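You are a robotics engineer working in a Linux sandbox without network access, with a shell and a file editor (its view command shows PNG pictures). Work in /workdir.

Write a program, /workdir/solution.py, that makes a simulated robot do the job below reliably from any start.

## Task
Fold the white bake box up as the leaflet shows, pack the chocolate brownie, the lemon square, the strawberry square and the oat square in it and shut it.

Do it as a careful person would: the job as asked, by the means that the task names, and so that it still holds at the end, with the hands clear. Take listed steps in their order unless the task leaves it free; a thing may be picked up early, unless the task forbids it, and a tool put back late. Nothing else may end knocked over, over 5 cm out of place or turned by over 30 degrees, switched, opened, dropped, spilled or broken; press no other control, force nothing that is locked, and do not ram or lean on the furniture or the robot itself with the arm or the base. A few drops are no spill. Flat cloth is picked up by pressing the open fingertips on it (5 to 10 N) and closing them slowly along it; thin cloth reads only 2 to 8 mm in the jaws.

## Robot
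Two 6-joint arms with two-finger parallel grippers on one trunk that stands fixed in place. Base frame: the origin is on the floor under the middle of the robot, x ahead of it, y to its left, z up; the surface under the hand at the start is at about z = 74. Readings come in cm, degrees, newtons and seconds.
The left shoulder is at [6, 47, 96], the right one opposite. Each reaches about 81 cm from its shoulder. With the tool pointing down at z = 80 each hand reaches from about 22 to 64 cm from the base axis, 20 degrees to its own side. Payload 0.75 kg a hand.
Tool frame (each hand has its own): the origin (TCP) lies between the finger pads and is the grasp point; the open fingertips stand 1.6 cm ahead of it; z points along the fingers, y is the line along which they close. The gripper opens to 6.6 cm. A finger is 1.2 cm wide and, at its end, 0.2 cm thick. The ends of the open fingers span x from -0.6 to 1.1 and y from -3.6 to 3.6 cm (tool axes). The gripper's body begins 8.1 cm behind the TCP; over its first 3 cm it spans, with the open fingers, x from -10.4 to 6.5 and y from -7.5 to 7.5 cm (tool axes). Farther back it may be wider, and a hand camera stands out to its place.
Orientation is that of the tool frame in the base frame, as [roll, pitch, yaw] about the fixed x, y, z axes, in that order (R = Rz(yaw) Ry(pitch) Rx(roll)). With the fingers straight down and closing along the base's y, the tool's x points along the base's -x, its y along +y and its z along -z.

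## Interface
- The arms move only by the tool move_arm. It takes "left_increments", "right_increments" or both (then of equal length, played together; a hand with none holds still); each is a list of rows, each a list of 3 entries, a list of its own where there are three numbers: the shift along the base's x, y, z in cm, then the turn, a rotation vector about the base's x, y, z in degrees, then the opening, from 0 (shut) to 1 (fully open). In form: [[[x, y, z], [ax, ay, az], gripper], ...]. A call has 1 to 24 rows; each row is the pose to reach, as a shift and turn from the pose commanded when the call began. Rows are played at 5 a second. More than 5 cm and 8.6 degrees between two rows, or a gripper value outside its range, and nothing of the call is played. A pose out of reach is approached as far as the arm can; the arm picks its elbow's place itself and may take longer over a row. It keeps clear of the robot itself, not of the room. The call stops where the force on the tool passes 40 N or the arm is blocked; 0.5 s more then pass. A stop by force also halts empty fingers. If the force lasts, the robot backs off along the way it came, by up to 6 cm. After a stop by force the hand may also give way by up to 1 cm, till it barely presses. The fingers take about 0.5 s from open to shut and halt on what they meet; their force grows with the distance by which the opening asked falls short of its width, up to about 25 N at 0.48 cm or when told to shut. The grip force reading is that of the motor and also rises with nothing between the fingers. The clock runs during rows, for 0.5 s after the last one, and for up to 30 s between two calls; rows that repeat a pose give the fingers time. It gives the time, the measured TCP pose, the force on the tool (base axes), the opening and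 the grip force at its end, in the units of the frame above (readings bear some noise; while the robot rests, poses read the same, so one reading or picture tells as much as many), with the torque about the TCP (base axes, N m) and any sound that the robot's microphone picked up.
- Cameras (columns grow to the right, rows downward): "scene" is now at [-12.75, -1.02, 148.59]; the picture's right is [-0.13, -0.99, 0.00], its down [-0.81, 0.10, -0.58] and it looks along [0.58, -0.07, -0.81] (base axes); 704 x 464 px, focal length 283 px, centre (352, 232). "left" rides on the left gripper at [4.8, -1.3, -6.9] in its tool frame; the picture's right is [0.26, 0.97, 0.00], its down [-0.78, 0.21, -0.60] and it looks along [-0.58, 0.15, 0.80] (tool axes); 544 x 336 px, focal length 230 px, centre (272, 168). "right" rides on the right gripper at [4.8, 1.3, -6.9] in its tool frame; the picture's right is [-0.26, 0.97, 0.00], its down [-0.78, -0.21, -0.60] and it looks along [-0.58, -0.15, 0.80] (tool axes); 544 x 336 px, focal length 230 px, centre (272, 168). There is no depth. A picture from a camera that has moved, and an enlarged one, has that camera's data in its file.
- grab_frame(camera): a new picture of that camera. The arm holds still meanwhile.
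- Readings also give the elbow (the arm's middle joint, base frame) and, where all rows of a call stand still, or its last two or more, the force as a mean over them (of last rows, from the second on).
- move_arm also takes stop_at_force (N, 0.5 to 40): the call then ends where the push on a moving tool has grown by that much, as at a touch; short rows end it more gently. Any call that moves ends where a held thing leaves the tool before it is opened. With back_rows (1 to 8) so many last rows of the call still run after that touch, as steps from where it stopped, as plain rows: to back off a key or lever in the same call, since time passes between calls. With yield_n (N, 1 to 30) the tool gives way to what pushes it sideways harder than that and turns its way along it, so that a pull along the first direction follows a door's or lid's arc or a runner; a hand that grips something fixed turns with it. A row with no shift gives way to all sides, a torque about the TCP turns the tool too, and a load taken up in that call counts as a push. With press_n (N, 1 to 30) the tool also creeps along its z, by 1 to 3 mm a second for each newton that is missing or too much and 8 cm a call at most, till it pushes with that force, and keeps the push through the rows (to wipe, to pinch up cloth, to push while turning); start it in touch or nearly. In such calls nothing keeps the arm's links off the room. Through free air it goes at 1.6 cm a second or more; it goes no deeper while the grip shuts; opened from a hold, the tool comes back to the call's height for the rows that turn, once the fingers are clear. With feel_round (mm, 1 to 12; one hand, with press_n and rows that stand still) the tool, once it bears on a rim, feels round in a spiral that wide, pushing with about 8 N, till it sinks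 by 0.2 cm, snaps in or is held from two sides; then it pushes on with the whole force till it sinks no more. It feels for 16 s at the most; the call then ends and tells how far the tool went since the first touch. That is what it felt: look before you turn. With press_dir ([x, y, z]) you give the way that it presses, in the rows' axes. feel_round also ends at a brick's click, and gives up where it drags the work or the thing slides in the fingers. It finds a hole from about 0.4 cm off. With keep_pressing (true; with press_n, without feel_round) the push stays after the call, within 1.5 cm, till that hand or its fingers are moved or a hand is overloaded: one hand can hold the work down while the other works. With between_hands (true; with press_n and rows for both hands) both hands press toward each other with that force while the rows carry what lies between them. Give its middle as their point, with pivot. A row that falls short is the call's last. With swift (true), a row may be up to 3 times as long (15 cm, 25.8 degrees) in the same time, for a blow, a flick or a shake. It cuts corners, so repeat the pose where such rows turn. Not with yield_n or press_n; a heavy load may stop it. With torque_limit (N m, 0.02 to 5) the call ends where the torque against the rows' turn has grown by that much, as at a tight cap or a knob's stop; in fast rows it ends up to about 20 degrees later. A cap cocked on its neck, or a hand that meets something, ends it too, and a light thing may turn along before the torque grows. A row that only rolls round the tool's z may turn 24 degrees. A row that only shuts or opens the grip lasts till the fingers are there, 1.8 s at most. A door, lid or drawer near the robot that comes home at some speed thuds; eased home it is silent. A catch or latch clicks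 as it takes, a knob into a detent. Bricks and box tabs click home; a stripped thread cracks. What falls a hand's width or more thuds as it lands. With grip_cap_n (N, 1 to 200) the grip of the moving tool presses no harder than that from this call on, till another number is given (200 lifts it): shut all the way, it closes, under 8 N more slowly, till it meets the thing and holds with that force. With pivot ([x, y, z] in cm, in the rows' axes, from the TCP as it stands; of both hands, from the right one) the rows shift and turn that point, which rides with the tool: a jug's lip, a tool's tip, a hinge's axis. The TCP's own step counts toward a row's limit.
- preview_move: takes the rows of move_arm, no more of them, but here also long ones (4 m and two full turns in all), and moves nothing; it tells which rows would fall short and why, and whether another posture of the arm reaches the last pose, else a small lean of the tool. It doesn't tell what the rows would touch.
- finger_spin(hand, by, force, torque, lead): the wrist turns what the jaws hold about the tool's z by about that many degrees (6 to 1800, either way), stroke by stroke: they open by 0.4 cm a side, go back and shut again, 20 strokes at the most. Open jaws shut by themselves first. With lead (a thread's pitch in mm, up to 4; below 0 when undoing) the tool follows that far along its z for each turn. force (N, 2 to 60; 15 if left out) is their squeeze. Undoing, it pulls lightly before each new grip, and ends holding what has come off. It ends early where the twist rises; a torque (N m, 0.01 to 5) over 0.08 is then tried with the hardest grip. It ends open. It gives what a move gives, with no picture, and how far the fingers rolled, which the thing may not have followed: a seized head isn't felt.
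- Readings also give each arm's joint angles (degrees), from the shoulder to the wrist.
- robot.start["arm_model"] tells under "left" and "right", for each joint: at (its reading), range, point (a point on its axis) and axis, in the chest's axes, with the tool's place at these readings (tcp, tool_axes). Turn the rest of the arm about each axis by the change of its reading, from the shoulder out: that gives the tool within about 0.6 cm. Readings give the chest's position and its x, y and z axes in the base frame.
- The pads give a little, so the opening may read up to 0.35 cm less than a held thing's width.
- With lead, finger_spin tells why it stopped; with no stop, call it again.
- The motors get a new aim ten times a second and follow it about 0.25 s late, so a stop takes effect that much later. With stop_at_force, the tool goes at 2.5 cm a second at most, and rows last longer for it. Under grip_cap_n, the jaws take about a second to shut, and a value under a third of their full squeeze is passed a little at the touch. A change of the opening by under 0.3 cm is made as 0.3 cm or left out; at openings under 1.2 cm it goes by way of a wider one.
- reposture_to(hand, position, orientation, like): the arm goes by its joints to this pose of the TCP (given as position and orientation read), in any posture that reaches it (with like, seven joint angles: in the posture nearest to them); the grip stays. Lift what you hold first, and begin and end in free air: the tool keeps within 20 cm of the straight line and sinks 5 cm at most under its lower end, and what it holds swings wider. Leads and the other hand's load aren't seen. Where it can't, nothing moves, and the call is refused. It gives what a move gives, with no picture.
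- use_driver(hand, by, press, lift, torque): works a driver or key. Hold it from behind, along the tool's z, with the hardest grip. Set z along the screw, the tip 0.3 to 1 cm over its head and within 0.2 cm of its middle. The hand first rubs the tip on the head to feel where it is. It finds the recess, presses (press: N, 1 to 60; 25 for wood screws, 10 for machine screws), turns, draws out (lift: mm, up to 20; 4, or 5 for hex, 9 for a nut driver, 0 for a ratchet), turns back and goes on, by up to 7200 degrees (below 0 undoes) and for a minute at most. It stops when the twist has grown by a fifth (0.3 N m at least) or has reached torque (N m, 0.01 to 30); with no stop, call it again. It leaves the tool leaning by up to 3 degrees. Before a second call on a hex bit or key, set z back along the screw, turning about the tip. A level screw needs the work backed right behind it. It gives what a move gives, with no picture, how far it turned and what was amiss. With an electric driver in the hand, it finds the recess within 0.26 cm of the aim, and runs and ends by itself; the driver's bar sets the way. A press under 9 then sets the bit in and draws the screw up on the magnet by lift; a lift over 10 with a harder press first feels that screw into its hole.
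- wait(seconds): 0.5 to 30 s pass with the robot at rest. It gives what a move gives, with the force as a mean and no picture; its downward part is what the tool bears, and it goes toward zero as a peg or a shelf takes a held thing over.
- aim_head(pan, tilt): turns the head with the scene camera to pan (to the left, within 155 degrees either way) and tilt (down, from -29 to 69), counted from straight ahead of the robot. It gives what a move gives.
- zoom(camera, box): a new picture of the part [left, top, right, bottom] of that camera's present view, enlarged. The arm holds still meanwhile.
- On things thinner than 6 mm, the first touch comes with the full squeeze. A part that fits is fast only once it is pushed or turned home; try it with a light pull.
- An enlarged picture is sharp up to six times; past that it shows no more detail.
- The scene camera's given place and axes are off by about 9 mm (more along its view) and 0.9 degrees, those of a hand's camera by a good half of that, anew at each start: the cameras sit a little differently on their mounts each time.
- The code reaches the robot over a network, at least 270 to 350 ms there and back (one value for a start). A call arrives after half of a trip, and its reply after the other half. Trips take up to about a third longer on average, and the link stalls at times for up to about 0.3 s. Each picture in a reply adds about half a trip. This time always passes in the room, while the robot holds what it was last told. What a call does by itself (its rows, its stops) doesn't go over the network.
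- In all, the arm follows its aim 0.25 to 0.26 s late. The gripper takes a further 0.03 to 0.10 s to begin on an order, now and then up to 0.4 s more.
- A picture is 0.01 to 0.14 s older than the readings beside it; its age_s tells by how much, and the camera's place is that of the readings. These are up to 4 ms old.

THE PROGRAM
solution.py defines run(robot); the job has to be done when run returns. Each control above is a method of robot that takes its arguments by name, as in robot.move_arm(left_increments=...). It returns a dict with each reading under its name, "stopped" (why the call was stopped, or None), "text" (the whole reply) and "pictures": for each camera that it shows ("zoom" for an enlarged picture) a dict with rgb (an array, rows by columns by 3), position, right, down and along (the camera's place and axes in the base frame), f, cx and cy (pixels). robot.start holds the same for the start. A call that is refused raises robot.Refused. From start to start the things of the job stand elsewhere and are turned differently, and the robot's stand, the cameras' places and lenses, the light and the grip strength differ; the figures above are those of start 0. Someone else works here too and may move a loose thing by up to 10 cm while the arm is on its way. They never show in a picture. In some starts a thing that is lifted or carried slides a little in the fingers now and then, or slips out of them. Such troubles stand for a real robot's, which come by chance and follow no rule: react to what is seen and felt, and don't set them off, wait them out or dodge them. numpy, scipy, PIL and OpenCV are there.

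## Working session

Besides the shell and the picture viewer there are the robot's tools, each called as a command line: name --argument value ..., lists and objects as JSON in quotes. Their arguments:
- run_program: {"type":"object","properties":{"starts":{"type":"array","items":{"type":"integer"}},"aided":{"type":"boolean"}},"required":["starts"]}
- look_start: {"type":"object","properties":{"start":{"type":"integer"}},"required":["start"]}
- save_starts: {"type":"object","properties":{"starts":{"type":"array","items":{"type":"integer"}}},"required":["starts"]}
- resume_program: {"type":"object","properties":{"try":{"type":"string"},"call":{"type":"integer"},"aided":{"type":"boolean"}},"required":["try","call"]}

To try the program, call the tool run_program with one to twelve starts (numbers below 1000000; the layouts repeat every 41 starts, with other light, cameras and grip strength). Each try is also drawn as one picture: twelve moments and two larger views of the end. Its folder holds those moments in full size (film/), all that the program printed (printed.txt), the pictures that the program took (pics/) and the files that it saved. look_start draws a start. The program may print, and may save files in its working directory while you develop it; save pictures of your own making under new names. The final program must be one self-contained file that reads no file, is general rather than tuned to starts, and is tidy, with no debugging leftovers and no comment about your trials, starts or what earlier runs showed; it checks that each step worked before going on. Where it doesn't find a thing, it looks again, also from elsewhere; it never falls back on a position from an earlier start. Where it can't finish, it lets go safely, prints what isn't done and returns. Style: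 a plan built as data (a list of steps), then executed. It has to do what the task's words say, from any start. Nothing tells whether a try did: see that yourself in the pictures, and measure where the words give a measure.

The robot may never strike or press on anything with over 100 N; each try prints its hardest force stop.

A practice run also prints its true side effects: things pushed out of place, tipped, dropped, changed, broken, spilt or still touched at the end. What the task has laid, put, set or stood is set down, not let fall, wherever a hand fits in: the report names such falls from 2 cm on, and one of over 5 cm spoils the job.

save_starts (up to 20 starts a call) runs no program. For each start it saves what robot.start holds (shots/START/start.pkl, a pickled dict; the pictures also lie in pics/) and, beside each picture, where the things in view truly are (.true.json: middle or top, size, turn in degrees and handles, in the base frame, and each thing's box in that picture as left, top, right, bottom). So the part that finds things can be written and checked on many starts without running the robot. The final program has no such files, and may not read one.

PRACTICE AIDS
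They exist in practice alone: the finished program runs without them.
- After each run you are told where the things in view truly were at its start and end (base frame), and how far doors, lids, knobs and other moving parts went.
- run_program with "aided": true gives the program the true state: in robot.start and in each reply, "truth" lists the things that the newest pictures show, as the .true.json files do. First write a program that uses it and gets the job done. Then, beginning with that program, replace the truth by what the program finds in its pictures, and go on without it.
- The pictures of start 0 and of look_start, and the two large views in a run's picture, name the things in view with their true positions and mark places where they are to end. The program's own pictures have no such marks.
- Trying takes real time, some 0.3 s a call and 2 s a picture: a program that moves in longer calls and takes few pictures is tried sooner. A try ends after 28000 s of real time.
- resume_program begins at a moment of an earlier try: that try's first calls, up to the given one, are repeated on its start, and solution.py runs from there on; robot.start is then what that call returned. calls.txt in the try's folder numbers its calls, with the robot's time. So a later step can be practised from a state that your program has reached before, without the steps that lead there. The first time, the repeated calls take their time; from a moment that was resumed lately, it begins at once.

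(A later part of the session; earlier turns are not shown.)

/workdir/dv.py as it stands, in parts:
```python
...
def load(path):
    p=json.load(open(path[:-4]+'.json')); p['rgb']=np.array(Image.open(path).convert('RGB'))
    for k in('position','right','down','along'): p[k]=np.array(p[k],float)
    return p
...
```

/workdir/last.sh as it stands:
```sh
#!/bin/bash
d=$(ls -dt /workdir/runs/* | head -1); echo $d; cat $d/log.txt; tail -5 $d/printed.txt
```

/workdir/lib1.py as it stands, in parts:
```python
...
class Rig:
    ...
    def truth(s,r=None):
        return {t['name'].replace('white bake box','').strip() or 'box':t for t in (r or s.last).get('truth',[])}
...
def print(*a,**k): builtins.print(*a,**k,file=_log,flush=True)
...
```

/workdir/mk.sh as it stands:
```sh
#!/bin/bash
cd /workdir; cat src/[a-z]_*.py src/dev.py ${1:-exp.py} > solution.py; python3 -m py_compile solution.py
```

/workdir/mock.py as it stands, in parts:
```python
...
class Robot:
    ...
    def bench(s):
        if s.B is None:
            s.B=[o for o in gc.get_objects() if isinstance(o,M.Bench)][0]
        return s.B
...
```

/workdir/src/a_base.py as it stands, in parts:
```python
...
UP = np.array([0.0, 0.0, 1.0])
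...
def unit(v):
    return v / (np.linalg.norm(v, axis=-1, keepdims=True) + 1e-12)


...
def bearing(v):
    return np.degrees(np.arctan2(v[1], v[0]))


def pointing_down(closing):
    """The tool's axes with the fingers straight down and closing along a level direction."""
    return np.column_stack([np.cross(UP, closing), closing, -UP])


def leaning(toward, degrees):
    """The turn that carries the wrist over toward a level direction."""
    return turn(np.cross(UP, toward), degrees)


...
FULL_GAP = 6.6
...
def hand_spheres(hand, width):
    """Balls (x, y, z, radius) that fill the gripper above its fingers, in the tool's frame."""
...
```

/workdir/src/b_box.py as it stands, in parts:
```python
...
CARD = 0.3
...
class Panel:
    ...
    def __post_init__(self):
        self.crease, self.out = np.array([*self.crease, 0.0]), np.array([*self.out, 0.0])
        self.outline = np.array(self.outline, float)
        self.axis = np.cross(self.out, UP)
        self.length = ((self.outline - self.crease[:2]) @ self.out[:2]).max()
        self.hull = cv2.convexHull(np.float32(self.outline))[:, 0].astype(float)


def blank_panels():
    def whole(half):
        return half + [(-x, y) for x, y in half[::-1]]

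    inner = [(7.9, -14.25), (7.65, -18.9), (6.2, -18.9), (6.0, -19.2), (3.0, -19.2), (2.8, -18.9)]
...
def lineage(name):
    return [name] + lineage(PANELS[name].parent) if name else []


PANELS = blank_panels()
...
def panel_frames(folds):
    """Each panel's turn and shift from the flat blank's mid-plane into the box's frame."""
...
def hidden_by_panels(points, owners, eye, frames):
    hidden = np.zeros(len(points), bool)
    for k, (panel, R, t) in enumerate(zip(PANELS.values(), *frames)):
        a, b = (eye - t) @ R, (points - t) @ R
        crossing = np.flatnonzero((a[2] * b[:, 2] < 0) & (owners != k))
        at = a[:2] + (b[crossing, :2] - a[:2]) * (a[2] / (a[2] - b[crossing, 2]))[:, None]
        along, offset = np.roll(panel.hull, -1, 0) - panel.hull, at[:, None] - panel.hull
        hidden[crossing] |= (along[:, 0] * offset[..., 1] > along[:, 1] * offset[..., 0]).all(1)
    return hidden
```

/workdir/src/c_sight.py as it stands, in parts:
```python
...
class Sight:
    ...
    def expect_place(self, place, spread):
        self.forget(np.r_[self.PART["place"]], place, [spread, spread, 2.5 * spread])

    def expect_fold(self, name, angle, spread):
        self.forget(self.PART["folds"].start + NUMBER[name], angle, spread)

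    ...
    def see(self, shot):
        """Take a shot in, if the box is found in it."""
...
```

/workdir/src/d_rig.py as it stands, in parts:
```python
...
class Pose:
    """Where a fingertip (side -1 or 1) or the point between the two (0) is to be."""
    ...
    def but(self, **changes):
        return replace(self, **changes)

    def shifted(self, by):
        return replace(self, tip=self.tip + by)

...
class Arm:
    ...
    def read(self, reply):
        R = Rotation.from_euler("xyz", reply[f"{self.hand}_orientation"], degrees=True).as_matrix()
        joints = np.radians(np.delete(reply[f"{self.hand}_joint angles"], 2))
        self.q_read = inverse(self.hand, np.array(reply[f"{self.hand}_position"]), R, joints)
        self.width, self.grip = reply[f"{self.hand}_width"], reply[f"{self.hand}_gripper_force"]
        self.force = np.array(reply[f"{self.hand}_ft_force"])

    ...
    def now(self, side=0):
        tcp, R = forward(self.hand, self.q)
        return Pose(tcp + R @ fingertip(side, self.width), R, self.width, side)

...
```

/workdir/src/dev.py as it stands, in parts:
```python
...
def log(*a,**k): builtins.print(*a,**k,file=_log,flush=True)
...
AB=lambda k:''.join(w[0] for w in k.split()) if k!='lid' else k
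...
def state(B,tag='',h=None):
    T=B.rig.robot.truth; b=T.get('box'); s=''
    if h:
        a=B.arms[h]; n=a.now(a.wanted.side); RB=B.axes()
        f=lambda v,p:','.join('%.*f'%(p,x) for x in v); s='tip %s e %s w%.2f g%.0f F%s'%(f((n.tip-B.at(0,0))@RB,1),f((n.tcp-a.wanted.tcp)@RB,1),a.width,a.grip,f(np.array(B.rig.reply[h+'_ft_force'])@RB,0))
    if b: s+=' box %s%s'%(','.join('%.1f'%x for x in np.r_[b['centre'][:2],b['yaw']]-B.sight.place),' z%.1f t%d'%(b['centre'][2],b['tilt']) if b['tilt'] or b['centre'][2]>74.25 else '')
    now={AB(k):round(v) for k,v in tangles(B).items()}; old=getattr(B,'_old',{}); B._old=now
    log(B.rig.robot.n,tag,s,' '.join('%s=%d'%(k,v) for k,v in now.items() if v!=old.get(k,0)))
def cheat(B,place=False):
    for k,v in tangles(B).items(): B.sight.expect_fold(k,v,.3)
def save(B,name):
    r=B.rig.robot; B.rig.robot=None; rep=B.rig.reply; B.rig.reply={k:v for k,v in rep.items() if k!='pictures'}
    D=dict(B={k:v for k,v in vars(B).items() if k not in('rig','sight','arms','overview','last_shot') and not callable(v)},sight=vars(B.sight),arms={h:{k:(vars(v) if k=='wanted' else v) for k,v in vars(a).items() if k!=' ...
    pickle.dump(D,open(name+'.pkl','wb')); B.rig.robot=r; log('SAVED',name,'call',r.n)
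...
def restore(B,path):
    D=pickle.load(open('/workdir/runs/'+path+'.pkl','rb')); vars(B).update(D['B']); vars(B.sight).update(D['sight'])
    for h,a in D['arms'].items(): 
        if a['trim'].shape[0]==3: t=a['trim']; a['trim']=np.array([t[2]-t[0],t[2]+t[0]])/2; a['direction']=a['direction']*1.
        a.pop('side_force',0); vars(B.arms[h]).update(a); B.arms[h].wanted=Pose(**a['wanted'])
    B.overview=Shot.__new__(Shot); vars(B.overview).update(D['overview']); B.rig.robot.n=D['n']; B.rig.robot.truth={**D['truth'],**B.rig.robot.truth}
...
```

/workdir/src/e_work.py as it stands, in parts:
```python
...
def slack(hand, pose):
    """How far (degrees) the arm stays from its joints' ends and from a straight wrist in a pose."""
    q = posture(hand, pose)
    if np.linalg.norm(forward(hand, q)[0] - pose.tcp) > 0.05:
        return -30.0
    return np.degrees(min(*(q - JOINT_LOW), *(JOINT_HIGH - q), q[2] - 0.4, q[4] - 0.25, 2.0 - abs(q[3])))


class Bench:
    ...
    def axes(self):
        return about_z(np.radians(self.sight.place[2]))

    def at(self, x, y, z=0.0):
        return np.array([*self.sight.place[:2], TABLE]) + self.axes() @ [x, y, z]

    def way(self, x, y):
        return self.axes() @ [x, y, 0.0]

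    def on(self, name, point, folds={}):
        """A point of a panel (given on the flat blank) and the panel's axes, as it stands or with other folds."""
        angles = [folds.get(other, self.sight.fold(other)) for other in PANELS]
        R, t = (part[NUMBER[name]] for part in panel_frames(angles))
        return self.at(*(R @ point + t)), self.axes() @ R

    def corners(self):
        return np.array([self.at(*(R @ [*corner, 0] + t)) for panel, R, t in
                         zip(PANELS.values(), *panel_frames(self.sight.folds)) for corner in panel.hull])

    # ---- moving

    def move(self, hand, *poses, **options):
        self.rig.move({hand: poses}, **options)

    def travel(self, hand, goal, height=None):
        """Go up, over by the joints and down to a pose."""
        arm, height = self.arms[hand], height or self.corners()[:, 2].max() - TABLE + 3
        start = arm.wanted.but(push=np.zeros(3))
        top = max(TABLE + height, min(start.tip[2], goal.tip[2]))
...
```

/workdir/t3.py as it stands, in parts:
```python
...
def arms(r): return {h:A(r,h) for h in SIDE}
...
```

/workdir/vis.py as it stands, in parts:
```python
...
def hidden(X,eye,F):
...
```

```bash
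cd /workdir; ./last.sh | cut -c1-250 | head -40
```

```text
/workdir/runs/043_start8
67 rs (9, 26) 
   a0.0 roll-2.8 ov0.24 w6.44 g0 x0.12 z0.37 F-5,20 s-3.7 d1.18 
   a0.3 roll-2.4 ov0.22 w5.71 g13 x0.41 z0.34 F2,18 s-1.3 
   a10.7 roll6.4 ov0.19 w5.67 g9 x0.40 z0.38 F9,14 s0.3 
   a5.0 roll19.3 ov-1.06 w4.20 g0 x0.43 z0.40 F-1,17 s1.2
68 up  box 0.6,-0.1,1.0 rs=5
  !! 76 left hand out of reach, approached as far as the arm can: row 3 (row 3: the arm can't take that pose from this posture; short by 0.3 cm and 2.0 degrees)
76 rlw (9, 26) 
   a0.0 roll-2.7 ov0.26 w6.44 g0 x0.08 z0.35 F-8,22 s-2.3 d1.82 
   a0.3 roll-2.4 ov0.24 w5.56 g12 x0.44 z0.32 F2,19 s-1.8 
   a12.3 roll6.2 ov0.21 w5.49 g9 x0.42 z0.36 F10,14 s-1.8 
   a31.0 roll20.1 ov0.13 w5.25 g7 x0.43 z0.45 F8,11 s7.6
77 up  box 0.6,-0.0,-0.5 rlw=12
86 lf (9, 26) 
   a0.0 roll-2.8 ov0.30 w6.54 g0 x0.17 z0.32 F-3,20 s-3.6 d1.73 
   a0.1 roll-2.9 ov0.26 w5.71 g12 x0.22 z0.33 F1,21 s-4.9 
   a12.8 roll6.0 ov0.29 w5.67 g8 x0.19 z0.33 F3,16 s0.7 
   a11.2 roll19.8 ov-0.94 w4.83 g0 x0.60 z0.41 F3,9 s5.2 
   a10.2 roll38.2 ov0.05 w0.66 g0 x1.30 z0.57 F0,2 s2.2
88 up  box 0.3,0.3,0.7 lf=10
95 llw (9, 26) 
   a0.0 roll-2.9 ov0.29 w6.47 g0 x0.15 z0.35 F-4,14 s-6.6 d1.75 
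   a0.4 roll-2.5 ov0.28 w5.60 g12 x0.33 z0.30 F3,18 s-2.9 
   a12.4 roll6.1 ov0.24 w5.53 g10 x0.34 z0.34 F4,17 s-0.4 
   a31.7 roll20.0 ov0.26 w5.35 g8 x0.33 z0.34 F9,20 s4.4 
   a57.7 roll39.3 ov0.22 w4.87 g8 x0.34 z0.42 F11,21 s7.4
96 up  box 0.5,-0.1,0.2 llw=27
104 ls (9, 26) 
   a0.0 roll-2.7 ov0.30 w6.58 g0 x0.25 z0.31 F-0,19 s-4.1 d1.05 
   a0.3 roll-2.6 ov0.29 w5.84 g13 x0.25 z0.30 F2,17 s-2.5 
   a10.6 roll5.9 ov0.25 w5.77 g9 x0.27 z0.34 F4,18 s-1.1 
   a27.6 roll20.1 ov0.26 w5.67 g8 x0.25 z0.34 F7,17 s5.7 
   a50.2 roll39.2 ov0.22 w5.35 g6 x0.24 z0.42 F11,22 s8.4
105 up  box 0.8,-0.2,0.1 ls=22
```

```bash
cd /workdir
ls shots/0 shots/0/pics; python3 - <<'EOF'
import json,glob
for s in range(20):
    f=glob.glob(f'/workdir/shots/{s}/pics/*scene.true.json')[0]; T=json.load(open(f)); T=T if isinstance(T,list) else T.get('things',T)
    d={t['name']:t for t in T}
    g=lambda k:(d[k].get('centre') or d[k].get('middle'))[:2]+[d[k].get('yaw')] if k in d else None
    print(s,g('white bake box'),g('slate board'),g('box leaflet'),d.get('box leaflet',{}).get('size'))
EOF
```

```text
shots/0:
pics
start.pkl

shots/0/pics:
000_left.json
000_left.png
000_left.true.json
000_right.json
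000_right.png
000_right.true.json
000_scene.json
000_scene.png
000_scene.true.json
0 [35.9, 17.7, -17.0] [43.8, -15.3, 68.0] None None
1 [36.7, 26.0, -16.0] [36.6, -13.3, -19.0] None None
2 [32.4, 10.6, -3.0] None None None
3 [47.7, 26.5, -16.0] [42.1, -10.5, -16.0] None None
4 [34.0, 7.1, -34.0] [55.6, -27.3, -175.0] None None
5 [32.4, 6.6, -9.0] [42.5, -37.5, -77.0] None None
6 [33.6, -3.8, 24.0] [41.1, -30.0, -83.0] None None
7 [29.8, 16.1, 8.0] [42.8, -27.7, -147.0] None None
8 [40.4, 20.9, -14.0] [55.0, -20.2, 34.0] None None
9 [37.4, 17.1, -17.0] [52.9, -14.0, 58.0] None None
10 [38.2, 12.4, 11.0] [51.1, -18.5, 94.0] None None
11 [32.5, 5.2, -22.0] [45.9, -24.6, -118.0] None None
12 [39.9, 23.0, -12.0] [54.3, -19.2, -74.0] None None
13 [42.5, 7.3, -9.0] [41.5, -19.4, -99.0] None None
14 [45.2, 21.5, -3.0] [39.2, -10.0, 50.0] None None
15 [41.9, 8.1, -8.0] [44.6, -19.1, 93.0] None None
16 [27.0, 19.4, 11.0] [43.5, -7.5, 114.0] None None
17 [31.4, 14.8, 4.0] [43.0, -27.4, 176.0] None None
18 [48.1, 26.4, -2.0] [41.0, -17.4, 178.0] None None
19 [45.4, 14.6, 2.0] [48.9, -23.6, -157.0] None None
```

```bash
cd /workdir; cat > /tmp/a.py <<'EOF'
import pickle,cv2,numpy as np
ims=[]
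for s in range(20):
    P=pickle.load(open(f'/workdir/shots/{s}/start.pkl','rb'))['pictures']['scene']
    x,y=np.meshgrid(np.arange(82,10,-1/2.6),np.arange(70,-52,-1/2.6),indexing='ij')
    d=np.dstack([x,y,0*x+74])-P['position']; z=d@P['along']; u=d@P['right']/z*P['f']+P['cx']; v=d@P['down']/z*P['f']+P['cy']
    im=cv2.remap(P['rgb'],np.float32(u),np.float32(v),1); im=np.uint8(255*(im/255)**.7)
    f=lambda x,y:(int((70-y)*2.6),int((82-x)*2.6))
    cv2.rectangle(im,f(24,3.8),f(50,57),(255,0,0),1); cv2.putText(im,str(s),(2,14),0,.5,(255,255,0),2); ims.append(im)
cv2.imwrite('/tmp/m.png',np.vstack([np.hstack(ims[i:i+4]) for i in range(0,20,4)])[...,::-1])
EOF
python3 /tmp/a.py
```

```text
(no output)
```

View /tmp/m.png

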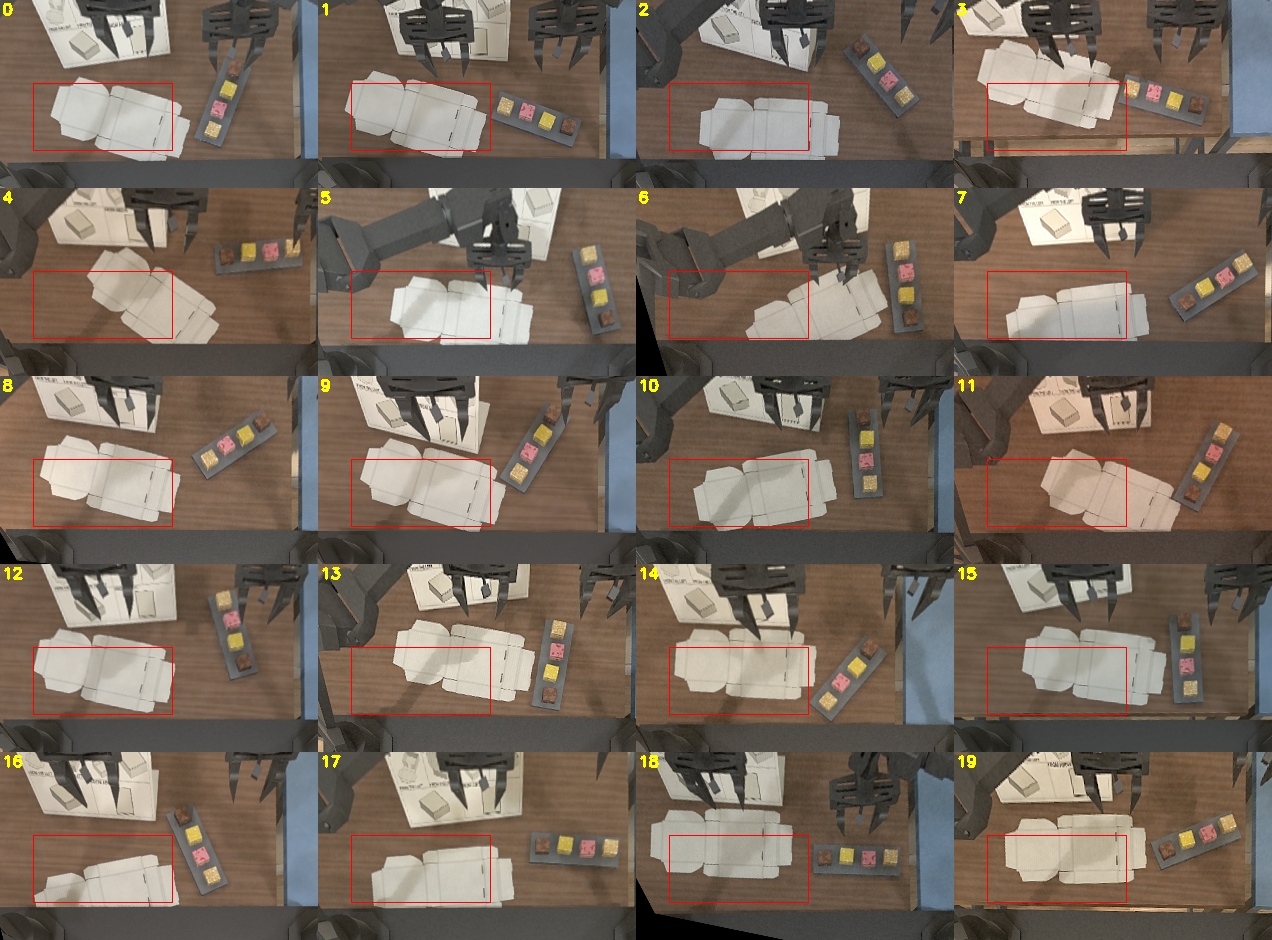

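```bash
cd /workdir
python3 - <<'EOF'
s=open('/workdir/src/b_box.py').read()
s=s.replace('''        self.hull = cv2.convexHull(np.float32(self.outline))[:, 0].astype(float)
''','''        self.hull = cv2.convexHull(np.float32(self.outline))[:, 0].astype(float)

    def beyond(self, points):
        """How far points of the panel's plane lie outside it; less than zero inside."""
        out = unit(np.roll(self.hull, -1, 0) - self.hull)[:, ::-1] * [1, -1]
        return ((points[:, None, :2] - self.hull) * out).sum(2).max(1)
''')
old=s[s.index("        along, offset = np.roll"):]
s=s.replace(old,'''        hidden[crossing] |= panel.beyond(at) < 0
    return hidden
''')
open('/workdir/src/b_box.py','w').write(s)
s=open('/workdir/src/e_work.py').read()
s=s.replace('''    # ---- moving
''','''    def clearance(self, hand, pose, but=()):
        """How far the gripper's body stays from the box in a pose, leaving some panels aside."""
        balls = hand_spheres(hand, pose.opening)
        middles, gaps = (balls[:, :3] @ pose.R.T + pose.tcp - self.at(0, 0)) @ self.axes(), []
        for (name, panel), R, t in zip(PANELS.items(), *panel_frames(self.sight.folds)):
            if not set(lineage(name)) & set(but):
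                local = (middles - t) @ R
                gaps.append(np.hypot(np.maximum(panel.beyond(local), 0), local[:, 2]) - balls[:, 3])
        return np.min(gaps) - CARD / 2

    # ---- moving
''')
open('/workdir/src/e_work.py','w').write(s)
EOF
cat > src/f_fold.py <<'EOF'


# --------------------------------------------------------------------------
# Folding
# --------------------------------------------------------------------------

def best_closing(hand, along, poses_for):
    """Of the two ways round that the fingers can close along a line, the one that suits the arm."""
    return max((along, -along), key=lambda c: min(slack(hand, pose) for pose in poses_for(c)))


def sine(degrees):
    return np.sin(np.radians(degrees))


def cosine(degrees):
    return np.cos(np.radians(degrees))


@dataclass
class Lever:
    """One finger stands on the box a little inside a crease; the other bears on the panel beyond it.

    While the hand rolls over the standing finger, the panel's edge clings to the other one's pad.
    Once the panel stands steeply enough to the pad, it slides, and closing the fingers folds it on.
    """
    middle: np.ndarray    # of the crease
    out: np.ndarray
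    length: float
    start: float
    inset: float
    side: int = 1         # which finger stands
    SLIDES = 50

    def clinging(self, roll):
        rise = sine(self.start) + self.inset / self.length * sine(roll)
        return max(self.start, roll + np.degrees(np.arcsin(min(sine(self.SLIDES + 5), rise))))

    def farthest(self, roll):
        if self.clinging(roll) - roll < self.SLIDES:
            return self.clinging(roll)
        return roll + np.degrees(np.arccos(max(-1.0, (0.45 - self.inset * cosine(roll)) / self.length)))

    def width(self, roll, angle):
        """The opening that holds the panel at an angle."""
        if angle - roll < 90:
            return self.inset * cosine(roll) + self.length * cosine(angle - roll) + CARD / 2 * sine(angle - roll)
        return (self.inset * sine(angle) + CARD / 2) / sine(angle - roll)

    def pose(self, roll, angle=None, press=0.0):
        """The hand at a roll, open or holding the panel at an angle."""
        tip = self.middle - self.out * self.inset + UP * (CARD / 2 + 0.2 * sine(max(roll, 0)))
        pose = Pose(tip, leaning(-self.out, roll) @ pointing_down(-self.side * self.out), side=self.side, push=-press * UP)
        if angle is None:
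            return pose
        width = min(FULL_GAP, self.width(roll, angle))
        return pose.but(width=width, gap=width - 0.8 * (angle - roll < self.SLIDES))


def lever_for(bench, crease, edge_panel, edge, side=1):
    panel = PANELS[crease]
    middle, out = bench.at(*panel.crease[:2], CARD / 2), bench.way(*panel.out[:2])
    chord = bench.on(edge_panel, edge)[0] - middle
    reach, rise = chord @ out, chord[2]
    inset = min(4.6, FULL_GAP - 0.45 - max(reach, 0) - 0.04 * rise)
    return Lever(middle, out, np.hypot(reach, rise), bearing([reach, rise]), inset, side)


def widest_roll(bench, hand, lever, crease, goal):
    """How far the hand can roll before the arm runs out of reach or the gripper meets the box."""
    for roll in range(42, 20, -2):
        poses = [lever.pose(0), lever.pose(roll / 2), lever.pose(roll, min(goal, lever.farthest(roll)))]
        if min(slack(hand, pose) for pose in poses) > 3 and bench.clearance(hand, poses[-1], [crease]) > 0.3:
            break
    return roll


def stroke(bench, hand, crease, edge_panel, edge, goal):
    """Lever a panel toward an angle, and return the angle that it was taken to."""
    arm = bench.arms[hand]
    lever = max((lever_for(bench, crease, edge_panel, edge, side) for side in (-1, 1)),
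                key=lambda option: min(slack(hand, option.pose(roll)) for roll in (0, 15, 30)))
    bench.travel(hand, lever.pose(0).shifted(UP * 7))
    bench.check(hand)
    lever = lever_for(bench, crease, edge_panel, edge, lever.side)
    roll, first = widest_roll(bench, hand, lever, crease, goal), min(0.0, 0.15 * lever.start - 3)
    reached, wanted = min(goal, lever.farthest(roll)), np.interp(lever.start, [10, 45], [27, 20])
    stand = lever.pose(first)
    bench.move(hand, stand.shifted(UP * 1.5), stand.shifted(UP * 0.1), lever.pose(first, press=wanted + 3), step=0.9, hold=2)
    miss = (arm.now(lever.side).tip - stand.tip) * [1, 1, 0]
    lever.inset -= miss @ lever.out
    lever.middle += miss - lever.out * (miss @ lever.out)

    def press():
        return np.clip(-arm.wanted.push[2] + 0.7 * (wanted - arm.force[2]), wanted, wanted + 14)

    def rolled(rolls):
        return [lever.pose(r, min(reached, lever.clinging(r)), press()) for r in rolls]

    with suppress(Trouble):
        bench.move(hand, lever.pose(first, lever.start, press()), jaw=0.4, hold=4, grip_cap_n=13)
        state(bench, f'{AB(crease)} pinch {lever.start:.0f} d{lever.inset:.1f} r{roll}', hand)
        bench.move(hand, *rolled([6]), spin=4, hold=0, grip_cap_n=9)
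        bench.move(hand, *rolled(np.linspace(6, roll, 5)[1:]), spin=4.6, jaw=0.4)
        if reached > lever.clinging(roll):
            state(bench, ' rolled', hand)
            bench.move(hand, lever.pose(roll, reached, press()), jaw=0.35, hold=3, grip_cap_n=20)
    state(bench, f' to {reached:.0f} w{lever.width(roll, reached):.2f}', hand)
    loose = lever.pose(roll - 6, press=12).but(gap=min(FULL_GAP, max(arm.width + 0.6, lever.width(roll, 110))))
    bench.move(hand, loose, lever.pose(4, press=8), lever.pose(4).shifted(UP * 0.6), lever.pose(0).shifted(UP * 7), jaw=0.6)
    return reached
EOF
cat >> src/dev.py <<'EOF'
def _check(B,h):
    shot=B.rig.shot(h); os.makedirs('keep',exist_ok=True)
    pickle.dump(dict(shot={k:v for k,v in vars(shot).items() if k not in('grey','blocked')},x=B.sight.x.copy(),P=B.sight.P.copy(),truth=dict(B.rig.robot.truth)),open('keep/%03d_%s.pkl'%(B.rig.robot.n,h),'wb'))
    cheat(B); b=B.rig.robot.truth.get('box')
    if b and hasattr(B,'gauge'): B.sight.expect_place(np.r_[b['centre'][:2],b['yaw']]+B.gauge,.15)
    else: B.sight.expect_place(B.sight.place,.6)
    ok=B.sight.see(shot)
    if not ok: log('  look failed',shot.found)
Bench.check=_check
def gauge(B):
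    b=B.rig.robot.truth.get('box'); B.gauge=(B.sight.place-np.r_[b['centre'][:2],b['yaw']])*[1,1,0] if b else np.zeros(3)
EOF
cat > exp.py <<'EOF'
def crease(B,h,name,ep,edge,target,tries=7):
    for k in range(tries):
        r=stroke(B,h,name,ep,np.array([*edge,0.]),(target+7)/.59)
        B.check(h); a=lever_for(B,name,ep,np.array([*edge,0.])).start; state(B,' rest %.0f'%a)
        if os.getcwd()=='/tmp/mock': B.sight.expect_fold(name,.59*r-7,.1); a=.59*r-7
        if a>target-4: break
def main(B):
    restore(B,'017_start8/cal'); gauge(B); h='left'
    crease(B,h,'left side','left side',(-13,0),88)
    crease(B,h,'right side','right side',(13,0),88)
    save(B,'sides')
EOF
./mk.sh; python3 mock.py 8 2>&1 | tail -3; cut -c1-150 /tmp/mock/log.txt | grep -v rest | head -30
```

```text
mock ok; limit rows 0 [] []
65 ls pinch 0 d1.3 r42 tip -6.9,0.0,0.3 e 0.0,-0.0,0.0 w6.15 g0 F0,0,0 box 0.6,-0.0,0.0 
67  rolled tip -6.9,0.0,0.4 e -0.0,-0.0,-0.0 w5.76 g0 F0,0,0 box 0.6,-0.0,0.0 
68  to 52 w5.76 tip -6.9,0.0,0.4 e -0.0,-0.0,-0.0 w5.76 g0 F0,0,0 box 0.6,-0.0,0.0 
74 ls pinch 0 d1.3 r42 tip -6.9,0.0,0.3 e 0.0,0.0,0.0 w6.15 g0 F0,0,0 box 0.6,-0.0,0.0 
76  rolled tip -6.9,0.0,0.4 e -0.0,0.0,-0.0 w5.76 g0 F0,0,0 box 0.6,-0.0,0.0 
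77  to 52 w5.76 tip -6.9,0.0,0.4 e -0.0,0.0,-0.0 w5.76 g0 F0,0,0 box 0.6,-0.0,0.0 
83 ls pinch 0 d1.3 r42 tip -6.9,0.0,0.3 e 0.0,-0.0,0.0 w6.15 g0 F0,0,0 box 0.6,-0.0,0.0 
85  rolled tip -6.9,0.0,0.4 e -0.0,0.0,-0.0 w5.76 g0 F0,0,0 box 0.6,-0.0,0.0 
86  to 52 w5.76 tip -6.9,0.0,0.4 e -0.0,-0.0,-0.0 w5.76 g0 F0,0,0 box 0.6,-0.0,0.0 
92 ls pinch 0 d1.3 r42 tip -6.9,0.0,0.3 e 0.0,-0.0,0.0 w6.15 g0 F0,0,0 box 0.6,-0.0,0.0 
94  rolled tip -6.9,0.0,0.4 e -0.0,-0.0,-0.0 w5.76 g0 F0,0,0 box 0.6,-0.0,0.0 
95  to 52 w5.76 tip -6.9,0.0,0.4 e -0.0,-0.0,-0.0 w5.76 g0 F0,0,0 box 0.6,-0.0,0.0 
101 ls pinch 0 d1.3 r42 tip -6.9,0.0,0.3 e 0.0,-0.0,0.0 w6.15 g0 F0,0,0 box 0.6,-0.0,0.0 
103  rolled tip -6.9,0.0,0.4 e -0.0,0.0,-0.0 w5.76 g0 F0,0,0 box 0.6,-0.0,0.0 
104  to 52 w5.76 tip -6.9,0.0,0.4 e -0.0,-0.0,-0.0 w5.76 g0 F0,0,0 box 0.6,-0.0,0.0 
110 ls pinch 0 d1.3 r42 tip -6.9,0.0,0.3 e 0.0,-0.0,0.0 w6.15 g0 F0,0,0 box 0.6,-0.0,0.0 
112  rolled tip -6.9,0.0,0.4 e -0.0,0.0,-0.0 w5.76 g0 F0,0,0 box 0.6,-0.0,0.0 
113  to 52 w5.76 tip -6.9,0.0,0.4 e -0.0,-0.0,-0.0 w5.76 g0 F0,0,0 box 0.6,-0.0,0.0 
119 ls pinch 0 d1.3 r42 tip -6.9,0.0,0.3 e 0.0,-0.0,0.0 w6.15 g0 F0,0,0 box 0.6,-0.0,0.0 
121  rolled tip -6.9,0.0,0.4 e -0.0,0.0,-0.0 w5.76 g0 F0,0,0 box 0.6,-0.0,0.0 
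122  to 52 w5.76 tip -6.9,0.0,0.4 e -0.0,-0.0,-0.0 w5.76 g0 F0,0,0 box 0.6,-0.0,0.0 
128 rs pinch 0 d1.3 r42 tip 6.8,0.0,0.3 e -0.0,0.0,0.0 w6.15 g0 F0,0,0 box 0.6,-0.0,0.0 
130  to 52 w5.76 tip 6.8,0.0,0.4 e -0.0,0.0,0.0 w5.76 g0 F0,0,0 box 0.6,-0.0,0.0 
136 rs pinch 0 d1.3 r42 tip 6.8,0.0,0.3 e -0.0,0.0,0.0 w6.15 g0 F0,0,0 box 0.6,-0.0,0.0 
138  to 52 w5.76 tip 6.8,0.0,0.4 e -0.0,0.0,0.0 w5.76 g0 F0,0,0 box 0.6,-0.0,0.0 
144 rs pinch 0 d1.3 r42 tip 6.8,0.0,0.3 e -0.0,0.0,0.0 w6.15 g0 F0,0,0 box 0.6,-0.0,0.0 
146  to 52 w5.76 tip 6.8,0.0,0.4 e -0.0,0.0,0.0 w5.76 g0 F0,0,0 box 0.6,-0.0,0.0 
152 rs pinch 0 d1.3 r42 tip 6.8,0.0,0.3 e -0.0,0.0,0.0 w6.15 g0 F0,0,0 box 0.6,-0.0,0.0 
154  to 52 w5.76 tip 6.8,0.0,0.4 e -0.0,0.0,0.0 w5.76 g0 F0,0,0 box 0.6,-0.0,0.0 
160 rs pinch 0 d1.3 r42 tip 6.8,0.0,0.3 e -0.0,0.0,0.0 w6.15 g0 F0,0,0 box 0.6,-0.0,0.0 
```

```bash
cd /workdir; ls; wc -l src/*.py exp.py
```

```text
__pycache__
calfit.pkl
dv.py
exp.py
kin.py
last.sh
lib1.py
mk.sh
mock.py
mont.py
old
pics
runs
shots
solution.py
src
start0
t1.py
t2.py
t3.py
t4.py
vis.py
  159 src/a_base.py
  104 src/b_box.py
  244 src/c_sight.py
  184 src/d_rig.py
   86 src/dev.py
  135 src/e_work.py
  111 src/f_fold.py
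   11 exp.py
 1034 total
```

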